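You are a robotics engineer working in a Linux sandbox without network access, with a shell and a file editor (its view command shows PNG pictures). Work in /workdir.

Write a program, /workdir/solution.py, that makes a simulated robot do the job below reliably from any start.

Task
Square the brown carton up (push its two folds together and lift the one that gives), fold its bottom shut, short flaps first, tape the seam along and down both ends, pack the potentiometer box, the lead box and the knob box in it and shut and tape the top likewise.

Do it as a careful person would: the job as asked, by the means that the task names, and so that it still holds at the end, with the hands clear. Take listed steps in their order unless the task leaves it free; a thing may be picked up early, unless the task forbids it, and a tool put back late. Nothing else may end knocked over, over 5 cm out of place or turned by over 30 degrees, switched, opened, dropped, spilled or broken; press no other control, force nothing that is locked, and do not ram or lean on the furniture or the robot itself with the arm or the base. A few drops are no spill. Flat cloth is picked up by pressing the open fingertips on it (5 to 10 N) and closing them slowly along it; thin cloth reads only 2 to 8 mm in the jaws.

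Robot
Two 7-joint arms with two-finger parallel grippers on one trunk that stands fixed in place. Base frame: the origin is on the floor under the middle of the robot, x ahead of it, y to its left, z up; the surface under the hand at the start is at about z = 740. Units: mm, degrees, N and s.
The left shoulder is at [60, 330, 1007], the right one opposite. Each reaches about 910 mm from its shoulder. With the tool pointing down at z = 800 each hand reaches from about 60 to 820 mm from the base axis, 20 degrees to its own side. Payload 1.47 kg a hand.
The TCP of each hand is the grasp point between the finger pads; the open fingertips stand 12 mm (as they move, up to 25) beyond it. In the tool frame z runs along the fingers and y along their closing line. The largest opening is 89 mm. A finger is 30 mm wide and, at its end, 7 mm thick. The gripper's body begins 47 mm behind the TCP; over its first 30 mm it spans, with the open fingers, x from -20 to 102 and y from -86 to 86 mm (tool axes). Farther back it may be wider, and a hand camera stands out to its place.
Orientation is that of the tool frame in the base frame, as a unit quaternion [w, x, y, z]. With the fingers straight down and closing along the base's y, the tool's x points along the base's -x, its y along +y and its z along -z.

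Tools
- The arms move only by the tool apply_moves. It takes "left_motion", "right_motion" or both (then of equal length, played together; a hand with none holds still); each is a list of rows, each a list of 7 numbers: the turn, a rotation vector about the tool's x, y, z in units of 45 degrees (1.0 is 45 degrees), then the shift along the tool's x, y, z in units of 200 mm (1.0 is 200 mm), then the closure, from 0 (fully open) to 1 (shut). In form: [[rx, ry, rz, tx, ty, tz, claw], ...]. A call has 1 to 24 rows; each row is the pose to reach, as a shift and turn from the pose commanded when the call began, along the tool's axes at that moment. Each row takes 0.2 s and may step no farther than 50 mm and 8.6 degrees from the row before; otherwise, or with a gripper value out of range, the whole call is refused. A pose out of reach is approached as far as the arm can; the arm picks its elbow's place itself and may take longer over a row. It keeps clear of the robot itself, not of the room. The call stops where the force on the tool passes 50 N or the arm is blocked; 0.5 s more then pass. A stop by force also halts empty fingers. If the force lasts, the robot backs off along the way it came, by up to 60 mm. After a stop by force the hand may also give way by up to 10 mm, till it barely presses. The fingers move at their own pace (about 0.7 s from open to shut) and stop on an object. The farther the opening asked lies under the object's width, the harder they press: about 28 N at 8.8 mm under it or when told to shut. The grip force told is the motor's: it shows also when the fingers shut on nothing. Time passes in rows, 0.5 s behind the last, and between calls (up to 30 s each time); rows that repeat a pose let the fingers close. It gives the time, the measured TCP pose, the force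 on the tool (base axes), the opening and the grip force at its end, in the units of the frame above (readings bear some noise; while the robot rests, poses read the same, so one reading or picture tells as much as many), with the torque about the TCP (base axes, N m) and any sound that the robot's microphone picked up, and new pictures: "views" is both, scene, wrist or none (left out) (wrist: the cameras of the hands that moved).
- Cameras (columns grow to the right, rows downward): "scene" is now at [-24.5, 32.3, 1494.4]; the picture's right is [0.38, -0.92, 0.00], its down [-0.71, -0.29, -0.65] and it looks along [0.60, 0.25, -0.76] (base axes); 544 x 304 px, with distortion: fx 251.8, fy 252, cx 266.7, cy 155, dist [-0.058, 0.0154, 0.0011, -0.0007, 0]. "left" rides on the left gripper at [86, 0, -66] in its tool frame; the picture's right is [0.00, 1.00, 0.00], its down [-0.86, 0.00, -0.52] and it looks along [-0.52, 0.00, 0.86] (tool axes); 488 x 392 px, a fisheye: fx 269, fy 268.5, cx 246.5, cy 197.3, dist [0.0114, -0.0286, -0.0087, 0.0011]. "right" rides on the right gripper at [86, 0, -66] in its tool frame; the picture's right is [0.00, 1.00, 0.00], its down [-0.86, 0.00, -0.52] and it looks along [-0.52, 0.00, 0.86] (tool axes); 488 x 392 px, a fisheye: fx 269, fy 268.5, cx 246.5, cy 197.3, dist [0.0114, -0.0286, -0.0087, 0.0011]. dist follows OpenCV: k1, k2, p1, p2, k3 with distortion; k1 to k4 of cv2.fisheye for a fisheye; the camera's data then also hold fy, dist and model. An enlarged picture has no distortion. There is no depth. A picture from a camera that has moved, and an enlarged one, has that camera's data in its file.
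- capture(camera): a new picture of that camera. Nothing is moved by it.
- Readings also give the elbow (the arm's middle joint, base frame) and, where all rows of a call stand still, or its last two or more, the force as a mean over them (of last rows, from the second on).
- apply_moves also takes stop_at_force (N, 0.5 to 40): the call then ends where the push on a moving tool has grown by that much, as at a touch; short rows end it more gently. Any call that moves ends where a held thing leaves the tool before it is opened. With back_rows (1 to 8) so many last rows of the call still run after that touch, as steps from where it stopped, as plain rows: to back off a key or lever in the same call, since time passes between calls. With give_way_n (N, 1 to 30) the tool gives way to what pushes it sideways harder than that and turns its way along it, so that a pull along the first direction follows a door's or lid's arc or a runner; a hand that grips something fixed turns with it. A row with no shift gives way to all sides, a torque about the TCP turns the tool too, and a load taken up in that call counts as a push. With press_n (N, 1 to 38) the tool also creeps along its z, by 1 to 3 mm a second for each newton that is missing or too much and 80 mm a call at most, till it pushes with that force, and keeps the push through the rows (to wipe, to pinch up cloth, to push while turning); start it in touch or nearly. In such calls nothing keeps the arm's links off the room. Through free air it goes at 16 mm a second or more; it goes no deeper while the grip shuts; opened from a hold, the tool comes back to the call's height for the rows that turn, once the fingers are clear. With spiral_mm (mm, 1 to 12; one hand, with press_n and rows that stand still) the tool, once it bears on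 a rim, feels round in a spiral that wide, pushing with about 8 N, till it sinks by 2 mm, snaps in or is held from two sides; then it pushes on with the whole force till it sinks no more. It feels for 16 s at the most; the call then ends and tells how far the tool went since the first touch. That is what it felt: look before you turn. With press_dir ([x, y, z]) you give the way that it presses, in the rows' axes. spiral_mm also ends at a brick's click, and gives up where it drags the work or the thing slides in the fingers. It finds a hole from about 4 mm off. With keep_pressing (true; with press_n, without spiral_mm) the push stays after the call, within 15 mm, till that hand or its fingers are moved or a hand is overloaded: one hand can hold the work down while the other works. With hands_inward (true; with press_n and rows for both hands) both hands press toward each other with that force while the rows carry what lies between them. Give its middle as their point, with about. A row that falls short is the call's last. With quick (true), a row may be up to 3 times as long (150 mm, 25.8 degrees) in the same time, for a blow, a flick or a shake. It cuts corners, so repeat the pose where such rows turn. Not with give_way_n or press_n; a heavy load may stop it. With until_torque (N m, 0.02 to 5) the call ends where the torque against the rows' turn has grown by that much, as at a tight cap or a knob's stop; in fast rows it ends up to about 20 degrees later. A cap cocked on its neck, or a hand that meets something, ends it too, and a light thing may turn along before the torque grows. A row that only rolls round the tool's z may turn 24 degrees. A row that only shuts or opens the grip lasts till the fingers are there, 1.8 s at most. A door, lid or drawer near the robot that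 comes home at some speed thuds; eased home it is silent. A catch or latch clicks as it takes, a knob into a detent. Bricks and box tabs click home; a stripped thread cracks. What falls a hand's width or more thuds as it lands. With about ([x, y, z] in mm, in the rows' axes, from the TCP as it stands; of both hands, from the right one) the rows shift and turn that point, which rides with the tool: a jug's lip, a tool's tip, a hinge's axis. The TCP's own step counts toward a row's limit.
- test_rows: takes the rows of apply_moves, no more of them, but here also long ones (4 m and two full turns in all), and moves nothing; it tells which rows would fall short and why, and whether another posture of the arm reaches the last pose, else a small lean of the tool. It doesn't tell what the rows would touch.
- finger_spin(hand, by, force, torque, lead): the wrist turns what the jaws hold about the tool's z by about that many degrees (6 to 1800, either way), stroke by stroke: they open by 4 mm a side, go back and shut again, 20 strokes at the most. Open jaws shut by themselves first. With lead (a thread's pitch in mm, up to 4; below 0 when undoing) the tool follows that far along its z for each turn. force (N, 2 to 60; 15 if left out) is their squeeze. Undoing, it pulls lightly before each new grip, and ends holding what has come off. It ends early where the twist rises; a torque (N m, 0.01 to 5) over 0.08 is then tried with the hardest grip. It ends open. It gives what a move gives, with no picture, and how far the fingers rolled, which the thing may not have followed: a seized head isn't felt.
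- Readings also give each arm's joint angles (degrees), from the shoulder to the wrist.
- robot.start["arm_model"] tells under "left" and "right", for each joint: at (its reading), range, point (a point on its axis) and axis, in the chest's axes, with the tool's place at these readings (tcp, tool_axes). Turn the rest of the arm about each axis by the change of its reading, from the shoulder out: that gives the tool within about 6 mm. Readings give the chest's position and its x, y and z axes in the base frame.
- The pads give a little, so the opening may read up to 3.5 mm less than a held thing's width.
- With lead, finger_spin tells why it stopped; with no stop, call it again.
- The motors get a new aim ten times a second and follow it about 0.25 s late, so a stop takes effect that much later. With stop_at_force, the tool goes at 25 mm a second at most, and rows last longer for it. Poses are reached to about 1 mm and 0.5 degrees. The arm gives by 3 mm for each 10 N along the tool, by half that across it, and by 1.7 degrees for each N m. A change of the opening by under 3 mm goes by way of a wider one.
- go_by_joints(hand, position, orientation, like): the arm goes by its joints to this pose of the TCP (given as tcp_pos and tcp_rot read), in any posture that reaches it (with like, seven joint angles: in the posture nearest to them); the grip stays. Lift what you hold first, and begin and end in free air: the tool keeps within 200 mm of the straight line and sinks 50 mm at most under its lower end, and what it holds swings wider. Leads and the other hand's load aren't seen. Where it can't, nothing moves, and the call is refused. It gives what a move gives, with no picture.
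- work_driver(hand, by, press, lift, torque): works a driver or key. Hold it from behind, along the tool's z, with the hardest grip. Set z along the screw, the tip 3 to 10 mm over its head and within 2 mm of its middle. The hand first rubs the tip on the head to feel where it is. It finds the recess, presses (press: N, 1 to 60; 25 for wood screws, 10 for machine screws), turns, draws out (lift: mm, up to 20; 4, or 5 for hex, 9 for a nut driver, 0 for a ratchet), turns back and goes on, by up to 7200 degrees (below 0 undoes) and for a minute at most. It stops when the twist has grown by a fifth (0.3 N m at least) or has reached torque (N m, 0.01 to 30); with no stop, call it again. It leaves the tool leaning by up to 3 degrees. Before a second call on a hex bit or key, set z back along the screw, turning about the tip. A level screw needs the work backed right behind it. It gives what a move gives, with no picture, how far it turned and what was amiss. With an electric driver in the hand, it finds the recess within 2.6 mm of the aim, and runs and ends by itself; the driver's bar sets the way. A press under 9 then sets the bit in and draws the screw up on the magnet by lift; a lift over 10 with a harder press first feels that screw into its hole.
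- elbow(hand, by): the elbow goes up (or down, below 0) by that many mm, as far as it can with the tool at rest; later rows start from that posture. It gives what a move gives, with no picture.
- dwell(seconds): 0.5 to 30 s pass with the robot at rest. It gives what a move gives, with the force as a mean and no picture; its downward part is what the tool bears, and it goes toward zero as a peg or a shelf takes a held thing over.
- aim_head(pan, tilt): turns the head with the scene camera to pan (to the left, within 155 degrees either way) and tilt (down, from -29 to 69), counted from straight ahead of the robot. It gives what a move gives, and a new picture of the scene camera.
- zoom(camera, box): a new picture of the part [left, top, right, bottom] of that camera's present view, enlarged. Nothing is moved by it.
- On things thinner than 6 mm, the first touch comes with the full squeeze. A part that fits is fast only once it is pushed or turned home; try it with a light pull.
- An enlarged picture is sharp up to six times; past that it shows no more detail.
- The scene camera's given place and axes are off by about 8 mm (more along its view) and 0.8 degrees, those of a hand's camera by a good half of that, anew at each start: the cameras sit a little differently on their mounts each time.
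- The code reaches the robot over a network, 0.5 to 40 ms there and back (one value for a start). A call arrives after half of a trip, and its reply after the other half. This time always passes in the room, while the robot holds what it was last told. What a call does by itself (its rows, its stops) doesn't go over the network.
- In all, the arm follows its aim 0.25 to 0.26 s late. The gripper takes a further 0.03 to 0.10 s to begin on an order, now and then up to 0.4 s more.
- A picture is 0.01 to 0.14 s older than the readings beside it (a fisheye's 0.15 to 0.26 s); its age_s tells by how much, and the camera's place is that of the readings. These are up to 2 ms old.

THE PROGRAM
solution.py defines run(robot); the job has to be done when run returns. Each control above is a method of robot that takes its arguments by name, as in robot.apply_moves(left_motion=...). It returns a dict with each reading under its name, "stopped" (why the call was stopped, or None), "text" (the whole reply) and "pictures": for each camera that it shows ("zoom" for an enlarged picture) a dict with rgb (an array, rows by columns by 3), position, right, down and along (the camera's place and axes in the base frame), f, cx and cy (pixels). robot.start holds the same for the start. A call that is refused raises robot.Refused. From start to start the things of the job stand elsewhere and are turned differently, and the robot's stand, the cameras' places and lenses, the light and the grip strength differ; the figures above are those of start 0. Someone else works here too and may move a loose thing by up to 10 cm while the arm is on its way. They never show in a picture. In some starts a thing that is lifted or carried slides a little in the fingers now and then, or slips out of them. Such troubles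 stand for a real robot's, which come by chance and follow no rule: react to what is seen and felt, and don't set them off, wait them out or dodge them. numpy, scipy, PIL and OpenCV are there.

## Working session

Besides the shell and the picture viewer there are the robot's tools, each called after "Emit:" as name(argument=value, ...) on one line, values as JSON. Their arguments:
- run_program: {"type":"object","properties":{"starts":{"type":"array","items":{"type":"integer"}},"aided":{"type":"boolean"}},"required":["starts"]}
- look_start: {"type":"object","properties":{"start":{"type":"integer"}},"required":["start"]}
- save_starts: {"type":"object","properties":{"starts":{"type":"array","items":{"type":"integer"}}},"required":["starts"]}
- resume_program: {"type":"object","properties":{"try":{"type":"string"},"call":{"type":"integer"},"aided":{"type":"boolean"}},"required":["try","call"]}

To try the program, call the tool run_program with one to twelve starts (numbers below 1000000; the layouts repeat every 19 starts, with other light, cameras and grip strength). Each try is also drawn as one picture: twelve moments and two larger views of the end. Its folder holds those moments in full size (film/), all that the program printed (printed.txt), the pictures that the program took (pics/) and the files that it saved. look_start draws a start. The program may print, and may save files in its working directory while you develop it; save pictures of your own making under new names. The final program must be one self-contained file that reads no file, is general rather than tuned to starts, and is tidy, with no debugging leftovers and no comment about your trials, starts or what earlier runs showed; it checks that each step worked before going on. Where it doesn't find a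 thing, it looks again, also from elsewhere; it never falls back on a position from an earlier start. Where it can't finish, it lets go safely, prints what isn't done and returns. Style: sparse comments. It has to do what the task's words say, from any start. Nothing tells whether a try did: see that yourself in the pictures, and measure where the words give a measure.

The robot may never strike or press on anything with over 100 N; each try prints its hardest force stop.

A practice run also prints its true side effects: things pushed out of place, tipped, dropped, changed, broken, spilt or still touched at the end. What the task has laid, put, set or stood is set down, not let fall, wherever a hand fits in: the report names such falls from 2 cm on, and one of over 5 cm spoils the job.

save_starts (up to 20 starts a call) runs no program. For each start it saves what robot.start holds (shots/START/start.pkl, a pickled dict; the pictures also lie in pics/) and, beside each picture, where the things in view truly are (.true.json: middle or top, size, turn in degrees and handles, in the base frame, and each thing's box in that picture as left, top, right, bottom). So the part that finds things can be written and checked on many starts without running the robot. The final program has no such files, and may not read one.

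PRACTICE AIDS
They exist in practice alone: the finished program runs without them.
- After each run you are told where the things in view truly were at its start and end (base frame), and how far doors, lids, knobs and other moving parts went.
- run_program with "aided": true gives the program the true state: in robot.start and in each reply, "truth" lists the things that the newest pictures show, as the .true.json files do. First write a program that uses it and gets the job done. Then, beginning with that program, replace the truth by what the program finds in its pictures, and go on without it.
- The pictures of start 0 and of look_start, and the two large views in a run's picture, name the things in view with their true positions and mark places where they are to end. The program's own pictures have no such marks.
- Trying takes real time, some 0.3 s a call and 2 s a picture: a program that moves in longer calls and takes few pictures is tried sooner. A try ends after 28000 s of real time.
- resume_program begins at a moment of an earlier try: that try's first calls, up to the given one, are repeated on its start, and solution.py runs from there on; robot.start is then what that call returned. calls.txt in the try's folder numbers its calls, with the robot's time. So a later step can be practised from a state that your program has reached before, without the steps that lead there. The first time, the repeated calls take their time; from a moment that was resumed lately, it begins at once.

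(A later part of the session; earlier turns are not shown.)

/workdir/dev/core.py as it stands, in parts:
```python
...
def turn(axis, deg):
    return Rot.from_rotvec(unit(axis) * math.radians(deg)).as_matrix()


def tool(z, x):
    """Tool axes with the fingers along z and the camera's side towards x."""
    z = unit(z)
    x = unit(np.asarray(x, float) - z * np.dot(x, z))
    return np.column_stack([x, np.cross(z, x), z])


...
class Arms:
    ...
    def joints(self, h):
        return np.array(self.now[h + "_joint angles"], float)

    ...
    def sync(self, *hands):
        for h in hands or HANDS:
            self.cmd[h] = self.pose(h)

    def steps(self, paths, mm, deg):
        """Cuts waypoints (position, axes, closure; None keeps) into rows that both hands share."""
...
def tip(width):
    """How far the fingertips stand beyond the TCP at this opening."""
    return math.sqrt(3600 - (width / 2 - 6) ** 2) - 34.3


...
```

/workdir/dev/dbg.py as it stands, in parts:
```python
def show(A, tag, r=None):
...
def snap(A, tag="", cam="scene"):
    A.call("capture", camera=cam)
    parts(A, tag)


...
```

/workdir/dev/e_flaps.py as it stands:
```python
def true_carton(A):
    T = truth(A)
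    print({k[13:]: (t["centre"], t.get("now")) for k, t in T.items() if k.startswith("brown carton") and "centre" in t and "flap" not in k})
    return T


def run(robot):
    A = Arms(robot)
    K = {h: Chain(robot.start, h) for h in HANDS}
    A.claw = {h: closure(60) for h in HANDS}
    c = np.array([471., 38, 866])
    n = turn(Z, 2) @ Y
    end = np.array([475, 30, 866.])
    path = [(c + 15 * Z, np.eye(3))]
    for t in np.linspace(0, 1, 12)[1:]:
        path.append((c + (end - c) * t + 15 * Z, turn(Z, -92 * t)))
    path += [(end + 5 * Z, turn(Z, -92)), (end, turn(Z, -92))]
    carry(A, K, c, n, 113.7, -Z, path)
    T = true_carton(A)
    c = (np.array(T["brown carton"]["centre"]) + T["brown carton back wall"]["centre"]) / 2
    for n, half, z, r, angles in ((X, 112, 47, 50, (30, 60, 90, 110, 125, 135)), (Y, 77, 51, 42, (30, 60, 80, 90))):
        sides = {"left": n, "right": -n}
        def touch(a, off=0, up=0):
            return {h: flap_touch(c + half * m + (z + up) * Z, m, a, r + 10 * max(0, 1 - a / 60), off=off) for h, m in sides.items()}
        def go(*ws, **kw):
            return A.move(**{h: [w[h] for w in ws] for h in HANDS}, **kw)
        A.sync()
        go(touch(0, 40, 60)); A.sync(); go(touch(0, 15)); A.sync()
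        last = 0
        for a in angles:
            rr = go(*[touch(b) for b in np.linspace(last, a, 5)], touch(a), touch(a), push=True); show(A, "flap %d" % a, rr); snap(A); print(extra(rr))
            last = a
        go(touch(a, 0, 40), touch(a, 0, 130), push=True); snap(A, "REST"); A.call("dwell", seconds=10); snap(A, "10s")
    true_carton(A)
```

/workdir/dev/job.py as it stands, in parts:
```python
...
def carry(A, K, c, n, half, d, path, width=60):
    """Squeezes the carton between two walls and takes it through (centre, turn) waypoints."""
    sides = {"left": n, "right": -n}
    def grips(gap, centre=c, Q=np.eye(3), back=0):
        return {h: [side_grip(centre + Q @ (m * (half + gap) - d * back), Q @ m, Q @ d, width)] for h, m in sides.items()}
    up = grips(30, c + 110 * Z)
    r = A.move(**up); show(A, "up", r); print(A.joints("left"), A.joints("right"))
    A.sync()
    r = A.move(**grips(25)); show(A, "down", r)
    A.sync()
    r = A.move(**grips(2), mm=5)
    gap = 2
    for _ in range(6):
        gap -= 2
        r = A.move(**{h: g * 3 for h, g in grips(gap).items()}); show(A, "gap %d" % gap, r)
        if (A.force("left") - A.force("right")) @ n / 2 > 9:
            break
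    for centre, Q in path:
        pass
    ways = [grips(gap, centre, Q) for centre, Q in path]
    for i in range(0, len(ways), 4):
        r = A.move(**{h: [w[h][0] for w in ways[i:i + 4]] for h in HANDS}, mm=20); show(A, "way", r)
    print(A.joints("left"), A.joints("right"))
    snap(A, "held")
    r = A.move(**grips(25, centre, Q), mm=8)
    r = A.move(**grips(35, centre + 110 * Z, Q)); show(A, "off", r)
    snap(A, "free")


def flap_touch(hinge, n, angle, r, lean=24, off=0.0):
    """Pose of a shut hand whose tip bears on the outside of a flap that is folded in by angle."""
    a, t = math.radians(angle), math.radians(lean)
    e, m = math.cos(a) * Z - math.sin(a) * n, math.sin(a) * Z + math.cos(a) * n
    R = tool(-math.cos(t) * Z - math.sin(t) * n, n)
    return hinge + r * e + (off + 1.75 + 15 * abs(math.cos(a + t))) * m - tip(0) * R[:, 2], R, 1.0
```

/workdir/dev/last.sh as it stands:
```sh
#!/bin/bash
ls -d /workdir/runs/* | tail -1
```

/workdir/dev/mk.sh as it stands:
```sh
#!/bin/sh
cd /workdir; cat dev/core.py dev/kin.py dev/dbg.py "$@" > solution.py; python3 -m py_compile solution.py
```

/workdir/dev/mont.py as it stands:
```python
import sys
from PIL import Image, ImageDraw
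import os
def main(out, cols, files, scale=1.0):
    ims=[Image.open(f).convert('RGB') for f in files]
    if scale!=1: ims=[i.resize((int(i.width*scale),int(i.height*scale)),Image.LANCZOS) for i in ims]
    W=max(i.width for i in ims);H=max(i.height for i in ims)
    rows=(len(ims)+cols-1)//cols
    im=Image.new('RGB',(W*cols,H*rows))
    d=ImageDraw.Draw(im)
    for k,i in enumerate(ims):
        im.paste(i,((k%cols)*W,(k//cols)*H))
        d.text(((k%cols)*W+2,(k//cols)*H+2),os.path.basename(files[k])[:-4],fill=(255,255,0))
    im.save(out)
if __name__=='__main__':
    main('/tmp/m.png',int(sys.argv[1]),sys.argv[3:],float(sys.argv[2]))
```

View /tmp/m.png

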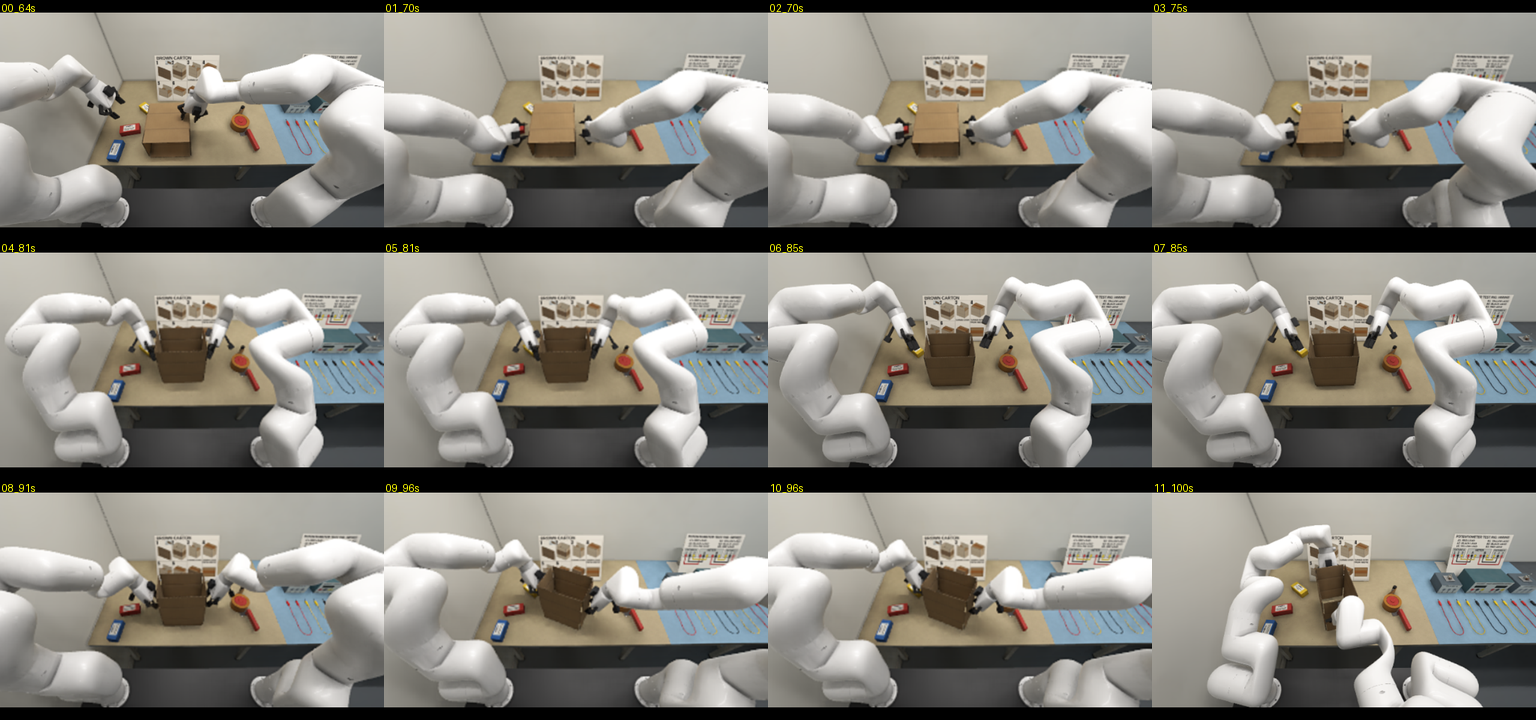

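```bash
cd /workdir
python3 - <<'E'
s=open('dev/job.py').read()
i=s.index('def flap_touch')
s=s[:i]+'''def flap_touch(hinge, n, angle, r, lean, roll, off=0.0):
    """Pose of a shut hand whose tip bears on the outside of a flap that is folded in by angle."""
    a, t = math.radians(angle), math.radians(lean)
    e, m = math.cos(a) * Z - math.sin(a) * n, math.sin(a) * Z + math.cos(a) * n
    R = tool(-math.cos(t) * Z - math.sin(t) * n, turn(Z, roll) @ n)
    return hinge + r * e + (off + 1.75 + np.abs(m @ R) @ [15, 7, 0]) * m - tip(0) * R[:, 2], R, 1.0


def yaw_carry(A, K, c, n, half, end, by):
    path = [(c + 12 * Z, np.eye(3))]
    for t in np.linspace(0, 1, 7)[1:]:
        path.append((c + (end - c) * t + 12 * Z, turn(Z, by * t)))
    path += [(end + 5 * Z, turn(Z, by)), (end, turn(Z, by))]
    carry(A, K, c, n, half, -Z, path)
'''
s=s.replace('''    up = grips(30, c + 110 * Z)''','''    up = grips(30, c + 150 * Z)''').replace("centre + 110 * Z, Q","centre + 150 * Z, Q")
s=s.replace('''; show(A, "way", r)''','').replace('''; show(A, "gap %d" % gap, r)''','').replace('''; show(A, "down", r)''','').replace('''; show(A, "off", r)''','').replace('''    snap(A, "held")\n''','''    show(A, "held")\n''').replace('''; show(A, "up", r)''','')
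open('dev/job.py','w').write(s)
s=open('dev/e_flaps.py').read()
i=s.index('    end = np.array'); j=s.index('    T = true_carton(A)\n    c = (np')
s=s[:i]+'''    end = np.array([480, 20, 866.])
    yaw_carry(A, K, c, n, 113.7, end, -47)
    yaw_carry(A, K, end, turn(Z, 45) @ Y, 78.7, end, -45)
'''+s[j:]
s=s.replace('''r + 10 * max(0, 1 - a / 60), off=off) for''','''r + 10 * max(0, 1 - a / 60), *style(h, a), off=off) for''')
s=s.replace('''        def touch(''','''        def style(h, a):
            if n is Y:
                return 24, 0
            return (np.interp(a, [0, 90], [-15, 10]), 0) if h == "left" else (22, 50)
        def touch(''')
s=s.replace('''go(touch(0, 40, 60)); A.sync()''','''go(touch(0, 25, 50)); print(A.joints("left"), A.joints("right")); A.sync()''')
open('dev/e1.py','w').write(s)
E
dev/mk.sh dev/job.py dev/e1.py
```

```text
(no output)
```

Emit:
resume_program(try="023_start17", call=55, aided=true)

```text
start 17: the program ran to its end; ended at 166 s after 57 calls; force stops 4, the hardest at 76 N; side effects: carton back bottom is still touched; carton front bottom is still touched; picture: runs/026_start17/film.png
truly, at the start (base frame, mm): brown carton middle [468.0, 87.0, 742.0], turned -90.0 degrees; potentiometer box middle [353.0, 400.0, 760.0], turned 176.0 degrees; brown carton inside top [423.0, 87.0, 818.0], turned -90.0 degrees; lead box middle [492.0, 354.0, 760.0], turned 102.0 degrees; knob box middle [649.0, 271.0, 760.0], turned 50.0 degrees; brown carton back wall middle [468.0, -62.0, 751.0], turned to 178.0 degrees (shut 90.0, open 0.0); brown carton back bottom flap middle [379.0, -62.0, 751.0], turned to 0.0 degrees (shut 90.0, open 0.0); brown carton back top flap middle [557.0, -62.0, 751.0], turned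 to 0.0 degrees (shut 90.0, open 0.0); brown carton left wall middle [468.0, 123.0, 748.0], turned to 2.0 degrees (shut 90.0, open 0.0); brown carton front bottom flap middle [379.0, 87.0, 742.0], turned to 0.0 degrees (shut 90.0, open 0.0); brown carton front top flap middle [557.0, 87.0, 742.0], turned to 0.0 degrees (shut 90.0, open 0.0); brown carton left bottom flap middle [383.0, 123.0, 748.0], turned to 0.0 degrees (shut 90.0, open 0.0); brown carton left top flap middle [553.0, 123.0, 748.0], turned to 0.0 degrees (shut 90.0, open 0.0); red tape gun middle [497.0, -324.0, 769.0], turned 10.0 degrees; carton leaflet middle [847.0, 13.0, 873.0], turned -90.0 degrees
truly, at the end (base frame, mm): brown carton middle [499.0, 100.0, 866.0], turned 178.0 degrees; potentiometer box middle [353.0, 400.0, 760.0], turned 176.0 degrees; brown carton inside top [496.0, 23.0, 911.0], turned 178.0 degrees; lead box middle [492.0, 354.0, 760.0], turned 102.0 degrees; knob box middle [654.0, 277.0, 760.0], turned 47.0 degrees; brown carton back bottom flap middle [492.0, -50.0, 955.0], turned to 5.0 degrees (shut 90.0, open 0.0); brown carton front bottom flap middle [499.0, 95.0, 955.0], turned to 7.5 degrees (shut 90.0, open 0.0); brown carton back wall middle [492.0, -53.0, 866.0], turned to 90.7 degrees (shut 90.0, open 0.0); brown carton left bottom flap middle [570.0, 21.0, 923.0], turned to 75.7 degrees (shut 90.0, open 0.0); brown carton right bottom flap middle [418.0, 26.0, 929.0], turned to 65.2 degrees (shut 90.0, open 0.0); brown carton left wall middle [607.0, 19.0, 866.0], turned to 89.3 degrees (shut 90.0, open 0.0); brown carton right wall middle [384.0, 27.0, 866.0], turned to 89.3 degrees (shut 90.0, open 0.0); brown carton back top flap middle [492.0, -54.0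, 778.0], turned to -1.0 degrees (shut 90.0, open 0.0); brown carton front top flap middle [499.0, 99.0, 778.0], turned to 0.9 degrees (shut 90.0, open 0.0); brown carton left top flap middle [607.0, 19.0, 782.0], turned to 1.0 degrees (shut 90.0, open 0.0); brown carton right top flap middle [384.0, 27.0, 782.0], turned to -0.0 degrees (shut 90.0, open 0.0)
truly, parts that move: brown carton back wall turns from 90 (shut) to 0 (open) degrees: 178 at the start, 88.4 to 178 on the way, 90.7 at the end; brown carton back bottom flap turns from 90 (shut) to 0 (open) degrees: 0 at the start, -2.4 to 5.2 on the way, 5 at the end; brown carton back top flap turns from 90 (shut) to 0 (open) degrees: 0 at the start, -1.4 to 1.6 on the way, -1 at the end; brown carton left wall turns from 90 (shut) to 0 (open) degrees: 2 at the start, 2 to 91.6 on the way, 89.3 at the end; brown carton front bottom flap turns from 90 (shut) to 0 (open) degrees: 0 at the start, -1.5 to 8.1 on the way, 7.5 at the end; brown carton front top flap turns from 90 (shut) to 0 (open) degrees: 0 at the start, -0.5 to 1.3 on the way, 0.9 at the end; brown carton left bottom flap turns from 90 (shut) to 0 (open) degrees: 0 at the start, 0 to 144.3 on the way, 75.7 at the end; brown carton left top flap turns from 90 (shut) to 0 (open) degrees: 0 at the start, 0 to 1 on the way, 1 at the end
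0]
['stops so far: 1, the hardest at 58 N']
flap 60 t=152.9 | l p=[490.8, 117.1, 991.9] e=[0.0, 0.0, 0.0]/0.0 F=[-0.6, 3.1, 0.0] w=0.1 | r p=[494.0, -74.1, 990.6] e=[0.0, 0.0, 0.0]/0.0 F=[0.4, -3.1, 1.0] w=0.0 STOP stopped in row 4 (right hand): the force on the tool passed its limit at 57 N (the readings are from after the stop); the commanded pose is now the measured one
 Bbf=5 Btf=1 bw=90 fbf=7 ftf=0 lbf=76 ltf=1 lw=90 rbf=65 rtf=-0 rw=90 carton [490.0, 100.0, 866.0] yaw 178.0 tilt 90 z [816.0, 917.0]
['stops so far: 2, the hardest at 58 N', 'stopped in row 4 (right hand): the force on the tool passed its limit at 57 N (the readings are from after the stop); the commanded pose is now the measured one']
flap 80 t=153.9 | l p=[495.1, 114.2, 991.5] e=[0.0, 0.0, 0.0]/0.0 F=[-1.2, 2.8, -0.1] w=0.1 | r p=[501.9, -77.5, 990.3] e=[0.0, 0.0, 0.0]/0.0 F=[1.6, -7.9, 2.4] w=0.0 STOP stopped in row 3 (left hand): the force on the tool passed its limit at 72 N (the readings are from after the stop); the commanded pose is now the measured one
 Bbf=5 Btf=-0 bw=91 fbf=8 ftf=0 lbf=76 ltf=1 lw=89 rbf=65 rtf=-0 rw=89 carton [495.0, 93.0, 866.0] yaw -179.0 tilt 87 z [816.0, 917.0]
['stops so far: 3, the hardest at 72 N', 'stopped in row 3 (left hand): the force on the tool passed its limit at 72 N (the readings are from after the stop); the commanded pose is now the measured one']
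flap 90 t=154.9 | l p=[502.1, 119.1, 988.3] e=[0.0, 0.0, 0.0]/0.0 F=[-0.5, 3.5, 2.6] w=0.1 | r p=[502.3, -73.3, 982.7] e=[0.0, 0.0, 0.0]/0.0 F=[0.4, -4.0, 1.0] w=0.0 STOP stopped in row 3 (left hand): the force on the tool passed its limit at 76 N (the readings are from after the stop); the commanded pose is now the measured one
 Bbf=5 Btf=-1 bw=91 fbf=7 ftf=1 lbf=76 ltf=1 lw=89 rbf=65 rtf=-0 rw=89 carton [501.0, 101.0, 866.0] yaw 178.0 tilt 90 z [816.0, 917.0]
['stops so far: 4, the hardest at 76 N', 'stopped in row 3 (left hand): the force on the tool passed its limit at 76 N (the readings are from after the stop); the commanded pose is now the measured one']
REST Bbf=5 Btf=-1 bw=91 fbf=8 ftf=1 lbf=76 ltf=1 lw=89 rbf=65 rtf=-0 rw=89 carton [499.0, 100.0, 866.0] yaw 178.0 tilt 90 z [816.0, 917.0]
10s Bbf=5 Btf=-1 bw=91 fbf=8 ftf=1 lbf=76 ltf=1 lw=89 rbf=65 rtf=-0 rw=89 carton [499.0, 100.0, 866.0] yaw 178.0 tilt 90 z [816.0, 917.0]
{'': ([499.0, 100.0, 866.0], None), 'back wall': ([492.0, -53.0, 866.0], 90.7), 'left wall': ([607.0, 19.0, 866.0], 89.3), 'right wall': ([384.0, 27.0, 866.0], 89.3)}
```

```bash
cd /workdir; d=$(dev/last.sh); echo $d; cut -c1-330 $d/printed.txt | grep -v '^\[\]' | head -22; python3 dev/mont.py 4 0.6 $d/film/*.png
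```

```text
/workdir/runs/026_start17
[ -9.5 -14.2  12.4 125.1  31.5  69.7  82.8] [ 48.3 -10.2 -31.6 120.8  22.9  63.   94.9]
[-2.  33.5 20.4 88.3 11.9 72.5 56.9] [ 39.9 -14.4  -0.6 158.9  12.8  10.2 161.9]
held t=98.4 | l p=[579.1, 116.8, 881.1] e=[5.6, 3.3, 3.1]/0.7 F=[5.4, 4.9, 0.8] w=60.0 | r p=[384.2, -73.2, 879.1] e=[-2.3, 0.3, 1.1]/0.4 F=[-4.6, -3.2, 1.7] w=59.9
free Bbf=0 Btf=2 bw=89 fbf=0 ftf=0 lbf=0 ltf=1 lw=91 rbf=-0 rtf=-0 rw=91 carton [425.0, 75.0, 866.0] yaw -136.0 tilt 90 z [816.0, 917.0]
[ -6.6 -41.9  31.2 145.3  39.   52.3 138.1] [ 33.2  31.8 -24.8  66.9  33.8  98.6  55.7]
[ -9.1   3.4  27.4 132.6  35.5  41.5  82.1] [ 50.5   6.8 -27.7 129.3  41.8  42.2  82.2]
held t=115.6 | l p=[481.0, 121.6, 879.1] e=[1.0, 6.3, 1.1]/0.5 F=[0.5, 10.7, -0.1] w=59.9 | r p=[481.8, -79.9, 876.8] e=[1.8, -4.6, -1.2]/0.4 F=[-1.0, -11.0, 0.8] w=60.4
free Bbf=0 Btf=1 bw=91 fbf=0 ftf=-0 lbf=0 ltf=1 lw=89 rbf=-0 rtf=-0 rw=89 carton [482.0, 98.0, 866.0] yaw -180.0 tilt 90 z [816.0, 917.0]
{'': ([482.0, 98.0, 866.0], None), 'back wall': ([479.0, -56.0, 866.0], 91.3), 'left wall': ([592.0, 21.0, 866.0], 88.7), 'right wall': ([369.0, 21.0, 866.0], 88.7)}
[  7.7  25.7  31.9  76.7 -23.   70.   41.3] [  0.  -30.8  51.7 126.5   8.2  59.2 175. ]
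flap 30 t=124.3 | l p=[580.7, 21.5, 995.0] e=[5.2, 0.5, 1.4]/0.5 F=[4.0, 0.3, 0.7] w=0.1 | r p=[375.7, 22.2, 991.6] e=[-1.4, 1.2, 2.0]/0.3 F=[-3.9, 0.7, -0.2] w=0.0
 Bbf=-0 Btf=1 bw=95 fbf=0 ftf=-0 lbf=16 ltf=1 lw=85 rbf=32 rtf=-0 rw=85 carton [479.0, 99.0, 866.0] yaw 179.0 tilt 90 z [816.0, 917.0]
['stops so far: 1, the hardest at 58 N']
flap 60 t=126.2 | l p=[558.5, 21.9, 975.6] e=[4.1, 0.9, 4.5]/0.4 F=[2.9, 1.4, 4.1] w=0.1 | r p=[399.7, 21.8, 967.8] e=[-0.7, 0.8, 3.0]/0.3 F=[-1.5, -0.6, 3.8] w=0.0
 Bbf=-2 Btf=1 bw=94 fbf=-1 ftf=0 lbf=47 ltf=1 lw=86 rbf=60 rtf=-0 rw=86 carton [478.0, 100.0, 866.0] yaw 178.0 tilt 90 z [816.0, 917.0]
['stops so far: 1, the hardest at 58 N']
flap 90 t=128.2 | l p=[549.0, 21.2, 946.0] e=[2.1, 0.2, 3.6]/0.4 F=[-0.2, 0.0, 3.9] w=0.1 | r p=[408.2, 22.7, 947.7] e=[-0.8, 1.7, 3.9]/0.3 F=[-0.6, 0.4, 4.7] w=0.0
 Bbf=-2 Btf=1 bw=93 fbf=-2 ftf=0 lbf=79 ltf=1 lw=87 rbf=83 rtf=-0 rw=87 carton [477.0, 100.0, 866.0] yaw 178.0 tilt 90 z [816.0, 917.0]
['stops so far: 1, the hardest at 58 N']
flap 110 t=130.1 | l p=[549.0, 20.3, 935.0] e=[2.2, -0.7, 5.4]/0.4 F=[0.2, -1.5, 7.3] w=0.1 | r p=[408.7, 21.8, 934.1] e=[-1.2, 0.8, 3.7]/0.3 F=[0.1, 0.6, 3.4] w=0.0
 Bbf=-2 Btf=1 bw=93 fbf=-2 ftf=-0 lbf=105 ltf=1 lw=87 rbf=99 rtf=-0 rw=87 carton [477.0, 99.0, 866.0] yaw 178.0 tilt 90 z [816.0, 917.0]
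['stops so far: 1, the hardest at 58 N']
```

```bash
cd /workdir; ls -t . | head -30; ls dev; ls tries 2>/dev/null | tail -5
```

```text
runs
__pycache__
solution.py
dev
shots
pics
start0
core.py
dbg.py
e1.py
e2.py
e_flaps.py
exp_square.py
job.py
kin.py
last.sh
mk.sh
mont.py
off.py
plan.py
```

```bash
cd /workdir; cat dev/core.py; echo ------; cat dev/kin.py; echo -----; cat dev/dbg.py; echo -----; cat dev/job.py; echo -----; cat dev/e1.py; echo ----; cat dev/mk.sh dev/last.sh
```

```text
import math
import re

import cv2
import numpy as np
from scipy.spatial.transform import Rotation as Rot

HANDS = ("left", "right")
X, Y, Z = np.eye(3)


class Failed(Exception):
    pass


def unit(v):
    v = np.asarray(v, float)
    return v / np.linalg.norm(v)


def turn(axis, deg):
    return Rot.from_rotvec(unit(axis) * math.radians(deg)).as_matrix()


def tool(z, x):
    """Tool axes with the fingers along z and the camera's side towards x."""
    z = unit(z)
    x = unit(np.asarray(x, float) - z * np.dot(x, z))
    return np.column_stack([x, np.cross(z, x), z])


def from_quat(q):
    return Rot.from_quat([q[1], q[2], q[3], q[0]]).as_matrix()


def to_quat(R):
    q = Rot.from_matrix(R).as_quat()
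    return [float(q[3]), float(q[0]), float(q[1]), float(q[2])]


def rotvec(R):
    return Rot.from_matrix(R).as_rotvec(degrees=True)


class Arms:
    def __init__(self, robot):
        self.robot = robot
        self.now = dict(robot.start)
        self.cmd = {h: self.pose(h) for h in HANDS}
        self.claw = {h: 0.0 if self.width(h) > 80 else 1.0 for h in HANDS}

    def pose(self, h):
        return np.array(self.now[h + "_tcp_pos"], float), from_quat(self.now[h + "_tcp_rot"])

    def pos(self, h):
        return self.pose(h)[0]

    def width(self, h):
        return self.now[h + "_width"]

    def force(self, h):
        return np.array(self.now[h + "_wrist_force"], float)

    def joints(self, h):
        return np.array(self.now[h + "_joint angles"], float)

    def call(self, name, **kw):
        reply = getattr(self.robot, name)(**kw)
        self.now.update(reply)
        return reply

    def sync(self, *hands):
        for h in hands or HANDS:
            self.cmd[h] = self.pose(h)

    def steps(self, paths, mm, deg):
        """Cuts waypoints (position, axes, closure; None keeps) into rows that both hands share."""
        last = {h: (*self.cmd[h], self.claw[h]) for h in paths}
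        out = {h: [] for h in paths}
        for i in range(max(len(p) for p in paths.values())):
            goal, n = {}, 1
            for h, path in paths.items():
                w = tuple(path[i]) + (None,) * 3 if i < len(path) else (None,) * 3
                goal[h] = tuple(last[h][k] if w[k] is None else w[k] for k in range(3))
                far = np.linalg.norm(goal[h][0] - last[h][0]) / mm
                wide = np.linalg.norm(rotvec(last[h][1].T @ goal[h][1])) / deg
                n = max(n, math.ceil(max(far, wide) - 1e-6))
            for h in paths:
                (p0, R0, _), (p1, R1, c) = last[h], goal[h]
                v = rotvec(R0.T @ R1)
                for k in range(1, n + 1):
                    R = R0 @ Rot.from_rotvec(v * k / n, degrees=True).as_matrix()
                    out[h].append((p0 + (p1 - p0) * k / n, R, c))
                last[h] = goal[h]
        return out

    def rows(self, h, poses):
        p0, R0 = self.cmd[h]
        return [[*map(float, rotvec(R0.T @ R) / 45), *map(float, R0.T @ (p - p0) / 200), float(c)]
                for p, R, c in poses]

    def move(self, mm=45.0, deg=8.0, push=False, **kw):
        """Plays waypoints; with push, a finger that merely comes free of something doesn't end them."""
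        poses = self.steps({h: kw.pop(h) for h in HANDS if h in kw}, mm, deg)
        total, i = len(next(iter(poses.values()))), 0
        size = math.ceil(total / math.ceil(total / 22))
        while i < total:
            reply = self.call("apply_moves", **{h + "_motion": self.rows(h, poses[h][i:i + size]) for h in poses}, **kw)
            why, short = reply["stopped"], "out of reach" in reply["text"]
            for h in poses:
                p, R, self.claw[h] = poses[h][i:i + size][-1]
                self.cmd[h] = self.pose(h) if why or short or "press_n" in kw else (p, R)
            if short:
                raise Failed(re.search(r".*out of reach.*", reply["text"]).group(0))
            if why and push and "held thing" in why:
                i += int(re.search(r"row (\d+)", why).group(1)) - 1
                rest = {h: poses[h][i:] for h in poses}
                return self.move(mm, deg, push, **rest, **kw)
            if why:
                break
            i += size
        return reply


def tip(width):
    """How far the fingertips stand beyond the TCP at this opening."""
    return math.sqrt(3600 - (width / 2 - 6) ** 2) - 34.3


def closure(width):
    return 1 - width / 89


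def gun_axes(s, phi):
    """The gun's axes (to the roller, to the blade's side, to the hub) with its handle raised by phi from s."""
    c, n = math.cos(math.radians(phi)), math.sin(math.radians(phi))
    a, b = -(c * s + n * Z), -(n * s - c * Z)
    return np.column_stack([a, b, np.cross(a, b)])
------


class Chain:
    """One arm's kinematics in the base frame."""

    def __init__(self, start, h):
        m = start["arm_model"][h]
        o, C = np.array(start["chest position"], float), np.array(start["chest axes"], float).T
        self.at = np.array(m["at"], float)
        self.lo, self.hi = np.array(m["range"], float).T
        self.point = np.array(m["point"]) @ C.T + o
        self.axis = np.array([unit(C @ a) for a in np.array(m["axis"], float)])
        self.tcp = C @ np.array(m["tcp"]) + o
        self.axes = Rot.from_matrix(C @ np.array(m["tool_axes"]).T).as_matrix()

    def forward(self, q):
        R, t = np.eye(3), np.zeros(3)
        points, axes = [], []
        turns = Rot.from_rotvec(self.axis * np.radians(q - self.at)[:, None]).as_matrix()
        for p, a, Q in zip(self.point, self.axis, turns):
            points.append(R @ p + t)
            axes.append(R @ a)
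            t = R @ (p - Q @ p) + t
            R = R @ Q
        return R @ self.tcp + t, R @ self.axes, np.array(points), np.array(axes)

    def inverse(self, p, R, q, rounds=60, rest=None):
        q = np.array(q, float)
        for _ in range(rounds):
            p1, R1, points, axes = self.forward(q)
            e = np.r_[(p - p1) / 300, np.radians(rotvec(R @ R1.T))]
            if np.linalg.norm(e) < 1e-3 and rest is None:
                break
            J = np.r_[np.cross(axes, p1 - points).T / 300, axes.T]
            G = J.T @ np.linalg.inv(J @ J.T + 1e-3 * np.eye(6))
            dq = G @ e
            if rest is not None:
                dq += (np.eye(7) - G @ J) @ np.radians(rest - q) * 0.1
            dq = np.degrees(dq)
            q = np.clip(q + dq * min(1, 15 / (np.abs(dq).max() + 1e-9)), self.lo + 1, self.hi - 1)
        p1, R1, _, _ = self.forward(q)
        return q, np.linalg.norm(p - p1) + 5 * np.linalg.norm(rotvec(R @ R1.T))
-----


def show(A, tag, r=None):
    s = tag + " t=%.1f" % A.now["clock"]
    for h in HANDS:
        p, R = A.pose(h)
        s += " | %s p=%s e=%s/%.1f F=%s w=%.1f" % (h[0], np.round(p, 1).tolist(), np.round(p - A.cmd[h][0], 1).tolist(),
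            np.linalg.norm(rotvec(R.T @ A.cmd[h][1])), A.force(h).tolist(), A.width(h))
    if r is not None and r.get("stopped"):
        s += " STOP " + str(r["stopped"])
    print(s)


def truth(A, *names):
    t = A.now.get("truth")
    if isinstance(t, dict):
        t = t.get("things", t)
    return {x["name"]: x for x in t}


def cam_pose(target, along, dist, xhint):
    """Tool pose whose camera looks along `along` at target from dist."""
    a = unit(along)
    up = unit(np.asarray(xhint, float) - a * np.dot(xhint, a))
    z = 0.856 * a + 0.517 * up
    x = -0.517 * a + 0.856 * up
    R = tool(z, x)
    cam = np.asarray(target, float) - a * dist
    return cam - R @ np.array([86., 0, -66]), R


def project(pic, P):
    P = np.atleast_2d(np.asarray(P, float)) - pic["position"]
    c = np.stack([P @ pic["right"], P @ pic["down"], P @ pic["along"]], 1)
    fy = pic.get("fy", pic["f"])
    m = pic.get("model")
    if m == "fisheye":
        r = np.hypot(c[:, 0], c[:, 1]) + 1e-9
        t = np.arctan2(r, c[:, 2])
        k = pic["dist"]
        s = t * (1 + k[0] * t**2 + k[1] * t**4 + k[2] * t**6 + k[3] * t**8) / r
        x, y = c[:, 0] * s, c[:, 1] * s
    else:
        x, y = c[:, 0] / c[:, 2], c[:, 1] / c[:, 2]
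        if m == "radial":
            k1, k2, p1, p2, k3 = pic["dist"]
            r2 = x * x + y * y
            s = 1 + k1 * r2 + k2 * r2**2 + k3 * r2**3
            x, y = x * s + 2 * p1 * x * y + p2 * (r2 + 2 * x * x), y * s + p1 * (r2 + 2 * y * y) + 2 * p2 * x * y
    return np.stack([pic["cx"] + pic["f"] * x, pic["cy"] + fy * y], 1)


def zoom_on(A, cam, P, half):
    pic = A.call("capture", camera=cam)["pictures"][cam]
    u, v = project(pic, P)[0]
    H, W = pic["rgb"].shape[:2]
    box = [max(0, u - half), max(0, v - half), min(W, u + half), min(H, v + half)]
    return A.call("zoom", camera=cam, box=[int(b) for b in box])["pictures"]["zoom"]


def by_joints(A, h, p, R, like=None):
    kw = {} if like is None else {"like": [float(v) for v in like]}
    r = A.call("go_by_joints", hand=h, position=[float(v) for v in p], orientation=to_quat(R), **kw)
    A.cmd[h] = (np.array(p, float), R)
    return r


def extra(r):
    return [l for l in r["text"].split("\n") if not l.startswith(("left_", "right_", "chest", "head", "clock")) and "joints allow" not in l]


def parts(A, tag=""):
    T = truth(A)
    s = tag
    for n, t in sorted(T.items()):
        if "now" in t:
            s += " %s=%.0f" % ("".join(w[0] for w in n.split()[2:]).replace("bb", "Bb").replace("bt", "Bt"), t["now"])
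    c = T.get("brown carton")
    if c:
        s += " carton %s yaw %s tilt %s z %s" % (c["centre"], c["yaw"], c["tilt"], c["foot_top_z"])
    print(s)


def snap(A, tag="", cam="scene"):
    A.call("capture", camera=cam)
    parts(A, tag)


def posture(K, p, R, seed):
    return K.inverse(p, R, np.array(seed, float), rest=np.array(seed, float))


def look(A, K, h, t, along, dist, xh, half, seeds=None):
    p, R = cam_pose(t, along, dist, xh)
    best = None
    for s in seeds or ([0, 10, 0, 110, 0, 60, 0], [30, 10, 0, 110, 0, 60, 120], [30, 10, 0, 110, 0, 60, -120], [40, 0, 0, 130, 60, 60, 0], [40, 0, 0, 130, -60, 60, 0], [-30, 0, 0, 130, 60, 60, 0]):
        q, e = posture(K[h], p + 80 * Z, R, s)
        if best is None or e < best[1] - 1:
            best = q, e
    A.move(**{h: [(A.cmd[h][0] * [1, 1, 0] + max(A.cmd[h][0][2], 950) * Z,)]})
    by_joints(A, h, p + 80 * Z, R, best[0])
    r = A.move(**{h: [(p,), (p,), (p,)]})
    show(A, "look", r)
    return zoom_on(A, h, t, half)
-----


def side_grip(point, n, d, width=60, lean=26):
    """Pose that lays the edges of both fingertips on a wall with outward normal n, coming along d."""
    c, s = math.cos(math.radians(lean)), math.sin(math.radians(lean))
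    R = tool(c * d - s * n, n)
    return point - R @ [-15, 0, tip(width)], R, closure(width)


def glide(A, K, goals):
    """Takes hands to (position, axes, joints) along paths that are straight in their joints."""
    for _ in range(12):
        paths, far = {}, 0
        for h, (p, R, seed) in goals.items():
            q0 = A.joints(h)
            q1, miss = K[h].inverse(p, R, np.array(seed, float), rest=np.array(seed, float))
            if miss > 3:
                raise Failed(f"the {h} hand can't reach {np.round(p)}")
            paths[h] = q0, q1
            far = max(far, np.abs(q1 - q0).max())
        A.sync(*goals)
        if far < 25:
            break
        n = math.ceil(far / 7)
        A.move(**{h: [K[h].forward(q0 + (q1 - q0) * k / n)[:2] for k in range(1, min(n, 10) + 1)] for h, (q0, q1) in paths.items()})
        if n <= 10:
            A.sync(*goals)
            break
    return A.move(**{h: [g[:2]] for h, g in goals.items()})


def carry(A, K, c, n, half, d, path, width=60):
    """Squeezes the carton between two walls and takes it through (centre, turn) waypoints."""
    sides = {"left": n, "right": -n}
    def grips(gap, centre=c, Q=np.eye(3), back=0):
        return {h: [side_grip(centre + Q @ (m * (half + gap) - d * back), Q @ m, Q @ d, width)] for h, m in sides.items()}
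    up = grips(30, c + 150 * Z)
    r = A.move(**up); print(A.joints("left"), A.joints("right"))
    A.sync()
    r = A.move(**grips(25))
    A.sync()
    r = A.move(**grips(2), mm=5)
    gap = 2
    for _ in range(6):
        gap -= 2
        r = A.move(**{h: g * 3 for h, g in grips(gap).items()})
        if (A.force("left") - A.force("right")) @ n / 2 > 9:
            break
    for centre, Q in path:
        pass
    ways = [grips(gap, centre, Q) for centre, Q in path]
    for i in range(0, len(ways), 4):
        r = A.move(**{h: [w[h][0] for w in ways[i:i + 4]] for h in HANDS}, mm=20)
    print(A.joints("left"), A.joints("right"))
    show(A, "held")
    r = A.move(**grips(25, centre, Q), mm=8)
    r = A.move(**grips(35, centre + 150 * Z, Q))
    snap(A, "free")


def flap_touch(hinge, n, angle, r, lean, roll, off=0.0):
    """Pose of a shut hand whose tip bears on the outside of a flap that is folded in by angle."""
    a, t = math.radians(angle), math.radians(lean)
    e, m = math.cos(a) * Z - math.sin(a) * n, math.sin(a) * Z + math.cos(a) * n
    R = tool(-math.cos(t) * Z - math.sin(t) * n, turn(Z, roll) @ n)
    return hinge + r * e + (off + 1.75 + np.abs(m @ R) @ [15, 7, 0]) * m - tip(0) * R[:, 2], R, 1.0


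def yaw_carry(A, K, c, n, half, end, by):
    path = [(c + 12 * Z, np.eye(3))]
    for t in np.linspace(0, 1, 7)[1:]:
        path.append((c + (end - c) * t + 12 * Z, turn(Z, by * t)))
    path += [(end + 5 * Z, turn(Z, by)), (end, turn(Z, by))]
    carry(A, K, c, n, half, -Z, path)
-----


def true_carton(A):
    T = truth(A)
    print({k[13:]: (t["centre"], t.get("now")) for k, t in T.items() if k.startswith("brown carton") and "centre" in t and "flap" not in k})
    return T


def run(robot):
    A = Arms(robot)
    K = {h: Chain(robot.start, h) for h in HANDS}
    A.claw = {h: closure(60) for h in HANDS}
    c = np.array([471., 38, 866])
    n = turn(Z, 2) @ Y
    end = np.array([480, 20, 866.])
    yaw_carry(A, K, c, n, 113.7, end, -47)
    yaw_carry(A, K, end, turn(Z, 45) @ Y, 78.7, end, -45)
    T = true_carton(A)
    c = (np.array(T["brown carton"]["centre"]) + T["brown carton back wall"]["centre"]) / 2
    for n, half, z, r, angles in ((X, 112, 47, 50, (30, 60, 90, 110, 125, 135)), (Y, 77, 51, 42, (30, 60, 80, 90))):
        sides = {"left": n, "right": -n}
        def style(h, a):
            if n is Y:
                return 24, 0
            return (np.interp(a, [0, 90], [-15, 10]), 0) if h == "left" else (22, 50)
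        def touch(a, off=0, up=0):
            return {h: flap_touch(c + half * m + (z + up) * Z, m, a, r + 10 * max(0, 1 - a / 60), *style(h, a), off=off) for h, m in sides.items()}
        def go(*ws, **kw):
            return A.move(**{h: [w[h] for w in ws] for h in HANDS}, **kw)
        A.sync()
        go(touch(0, 25, 50)); print(A.joints("left"), A.joints("right")); A.sync(); go(touch(0, 15)); A.sync()
        last = 0
        for a in angles:
            rr = go(*[touch(b) for b in np.linspace(last, a, 5)], touch(a), touch(a), push=True); show(A, "flap %d" % a, rr); snap(A); print(extra(rr))
            last = a
        go(touch(a, 0, 40), touch(a, 0, 130), push=True); snap(A, "REST"); A.call("dwell", seconds=10); snap(A, "10s")
    true_carton(A)
----
#!/bin/sh
cd /workdir; cat dev/core.py dev/kin.py dev/dbg.py "$@" > solution.py; python3 -m py_compile solution.py
#!/bin/bash
ls -d /workdir/runs/* | tail -1
```

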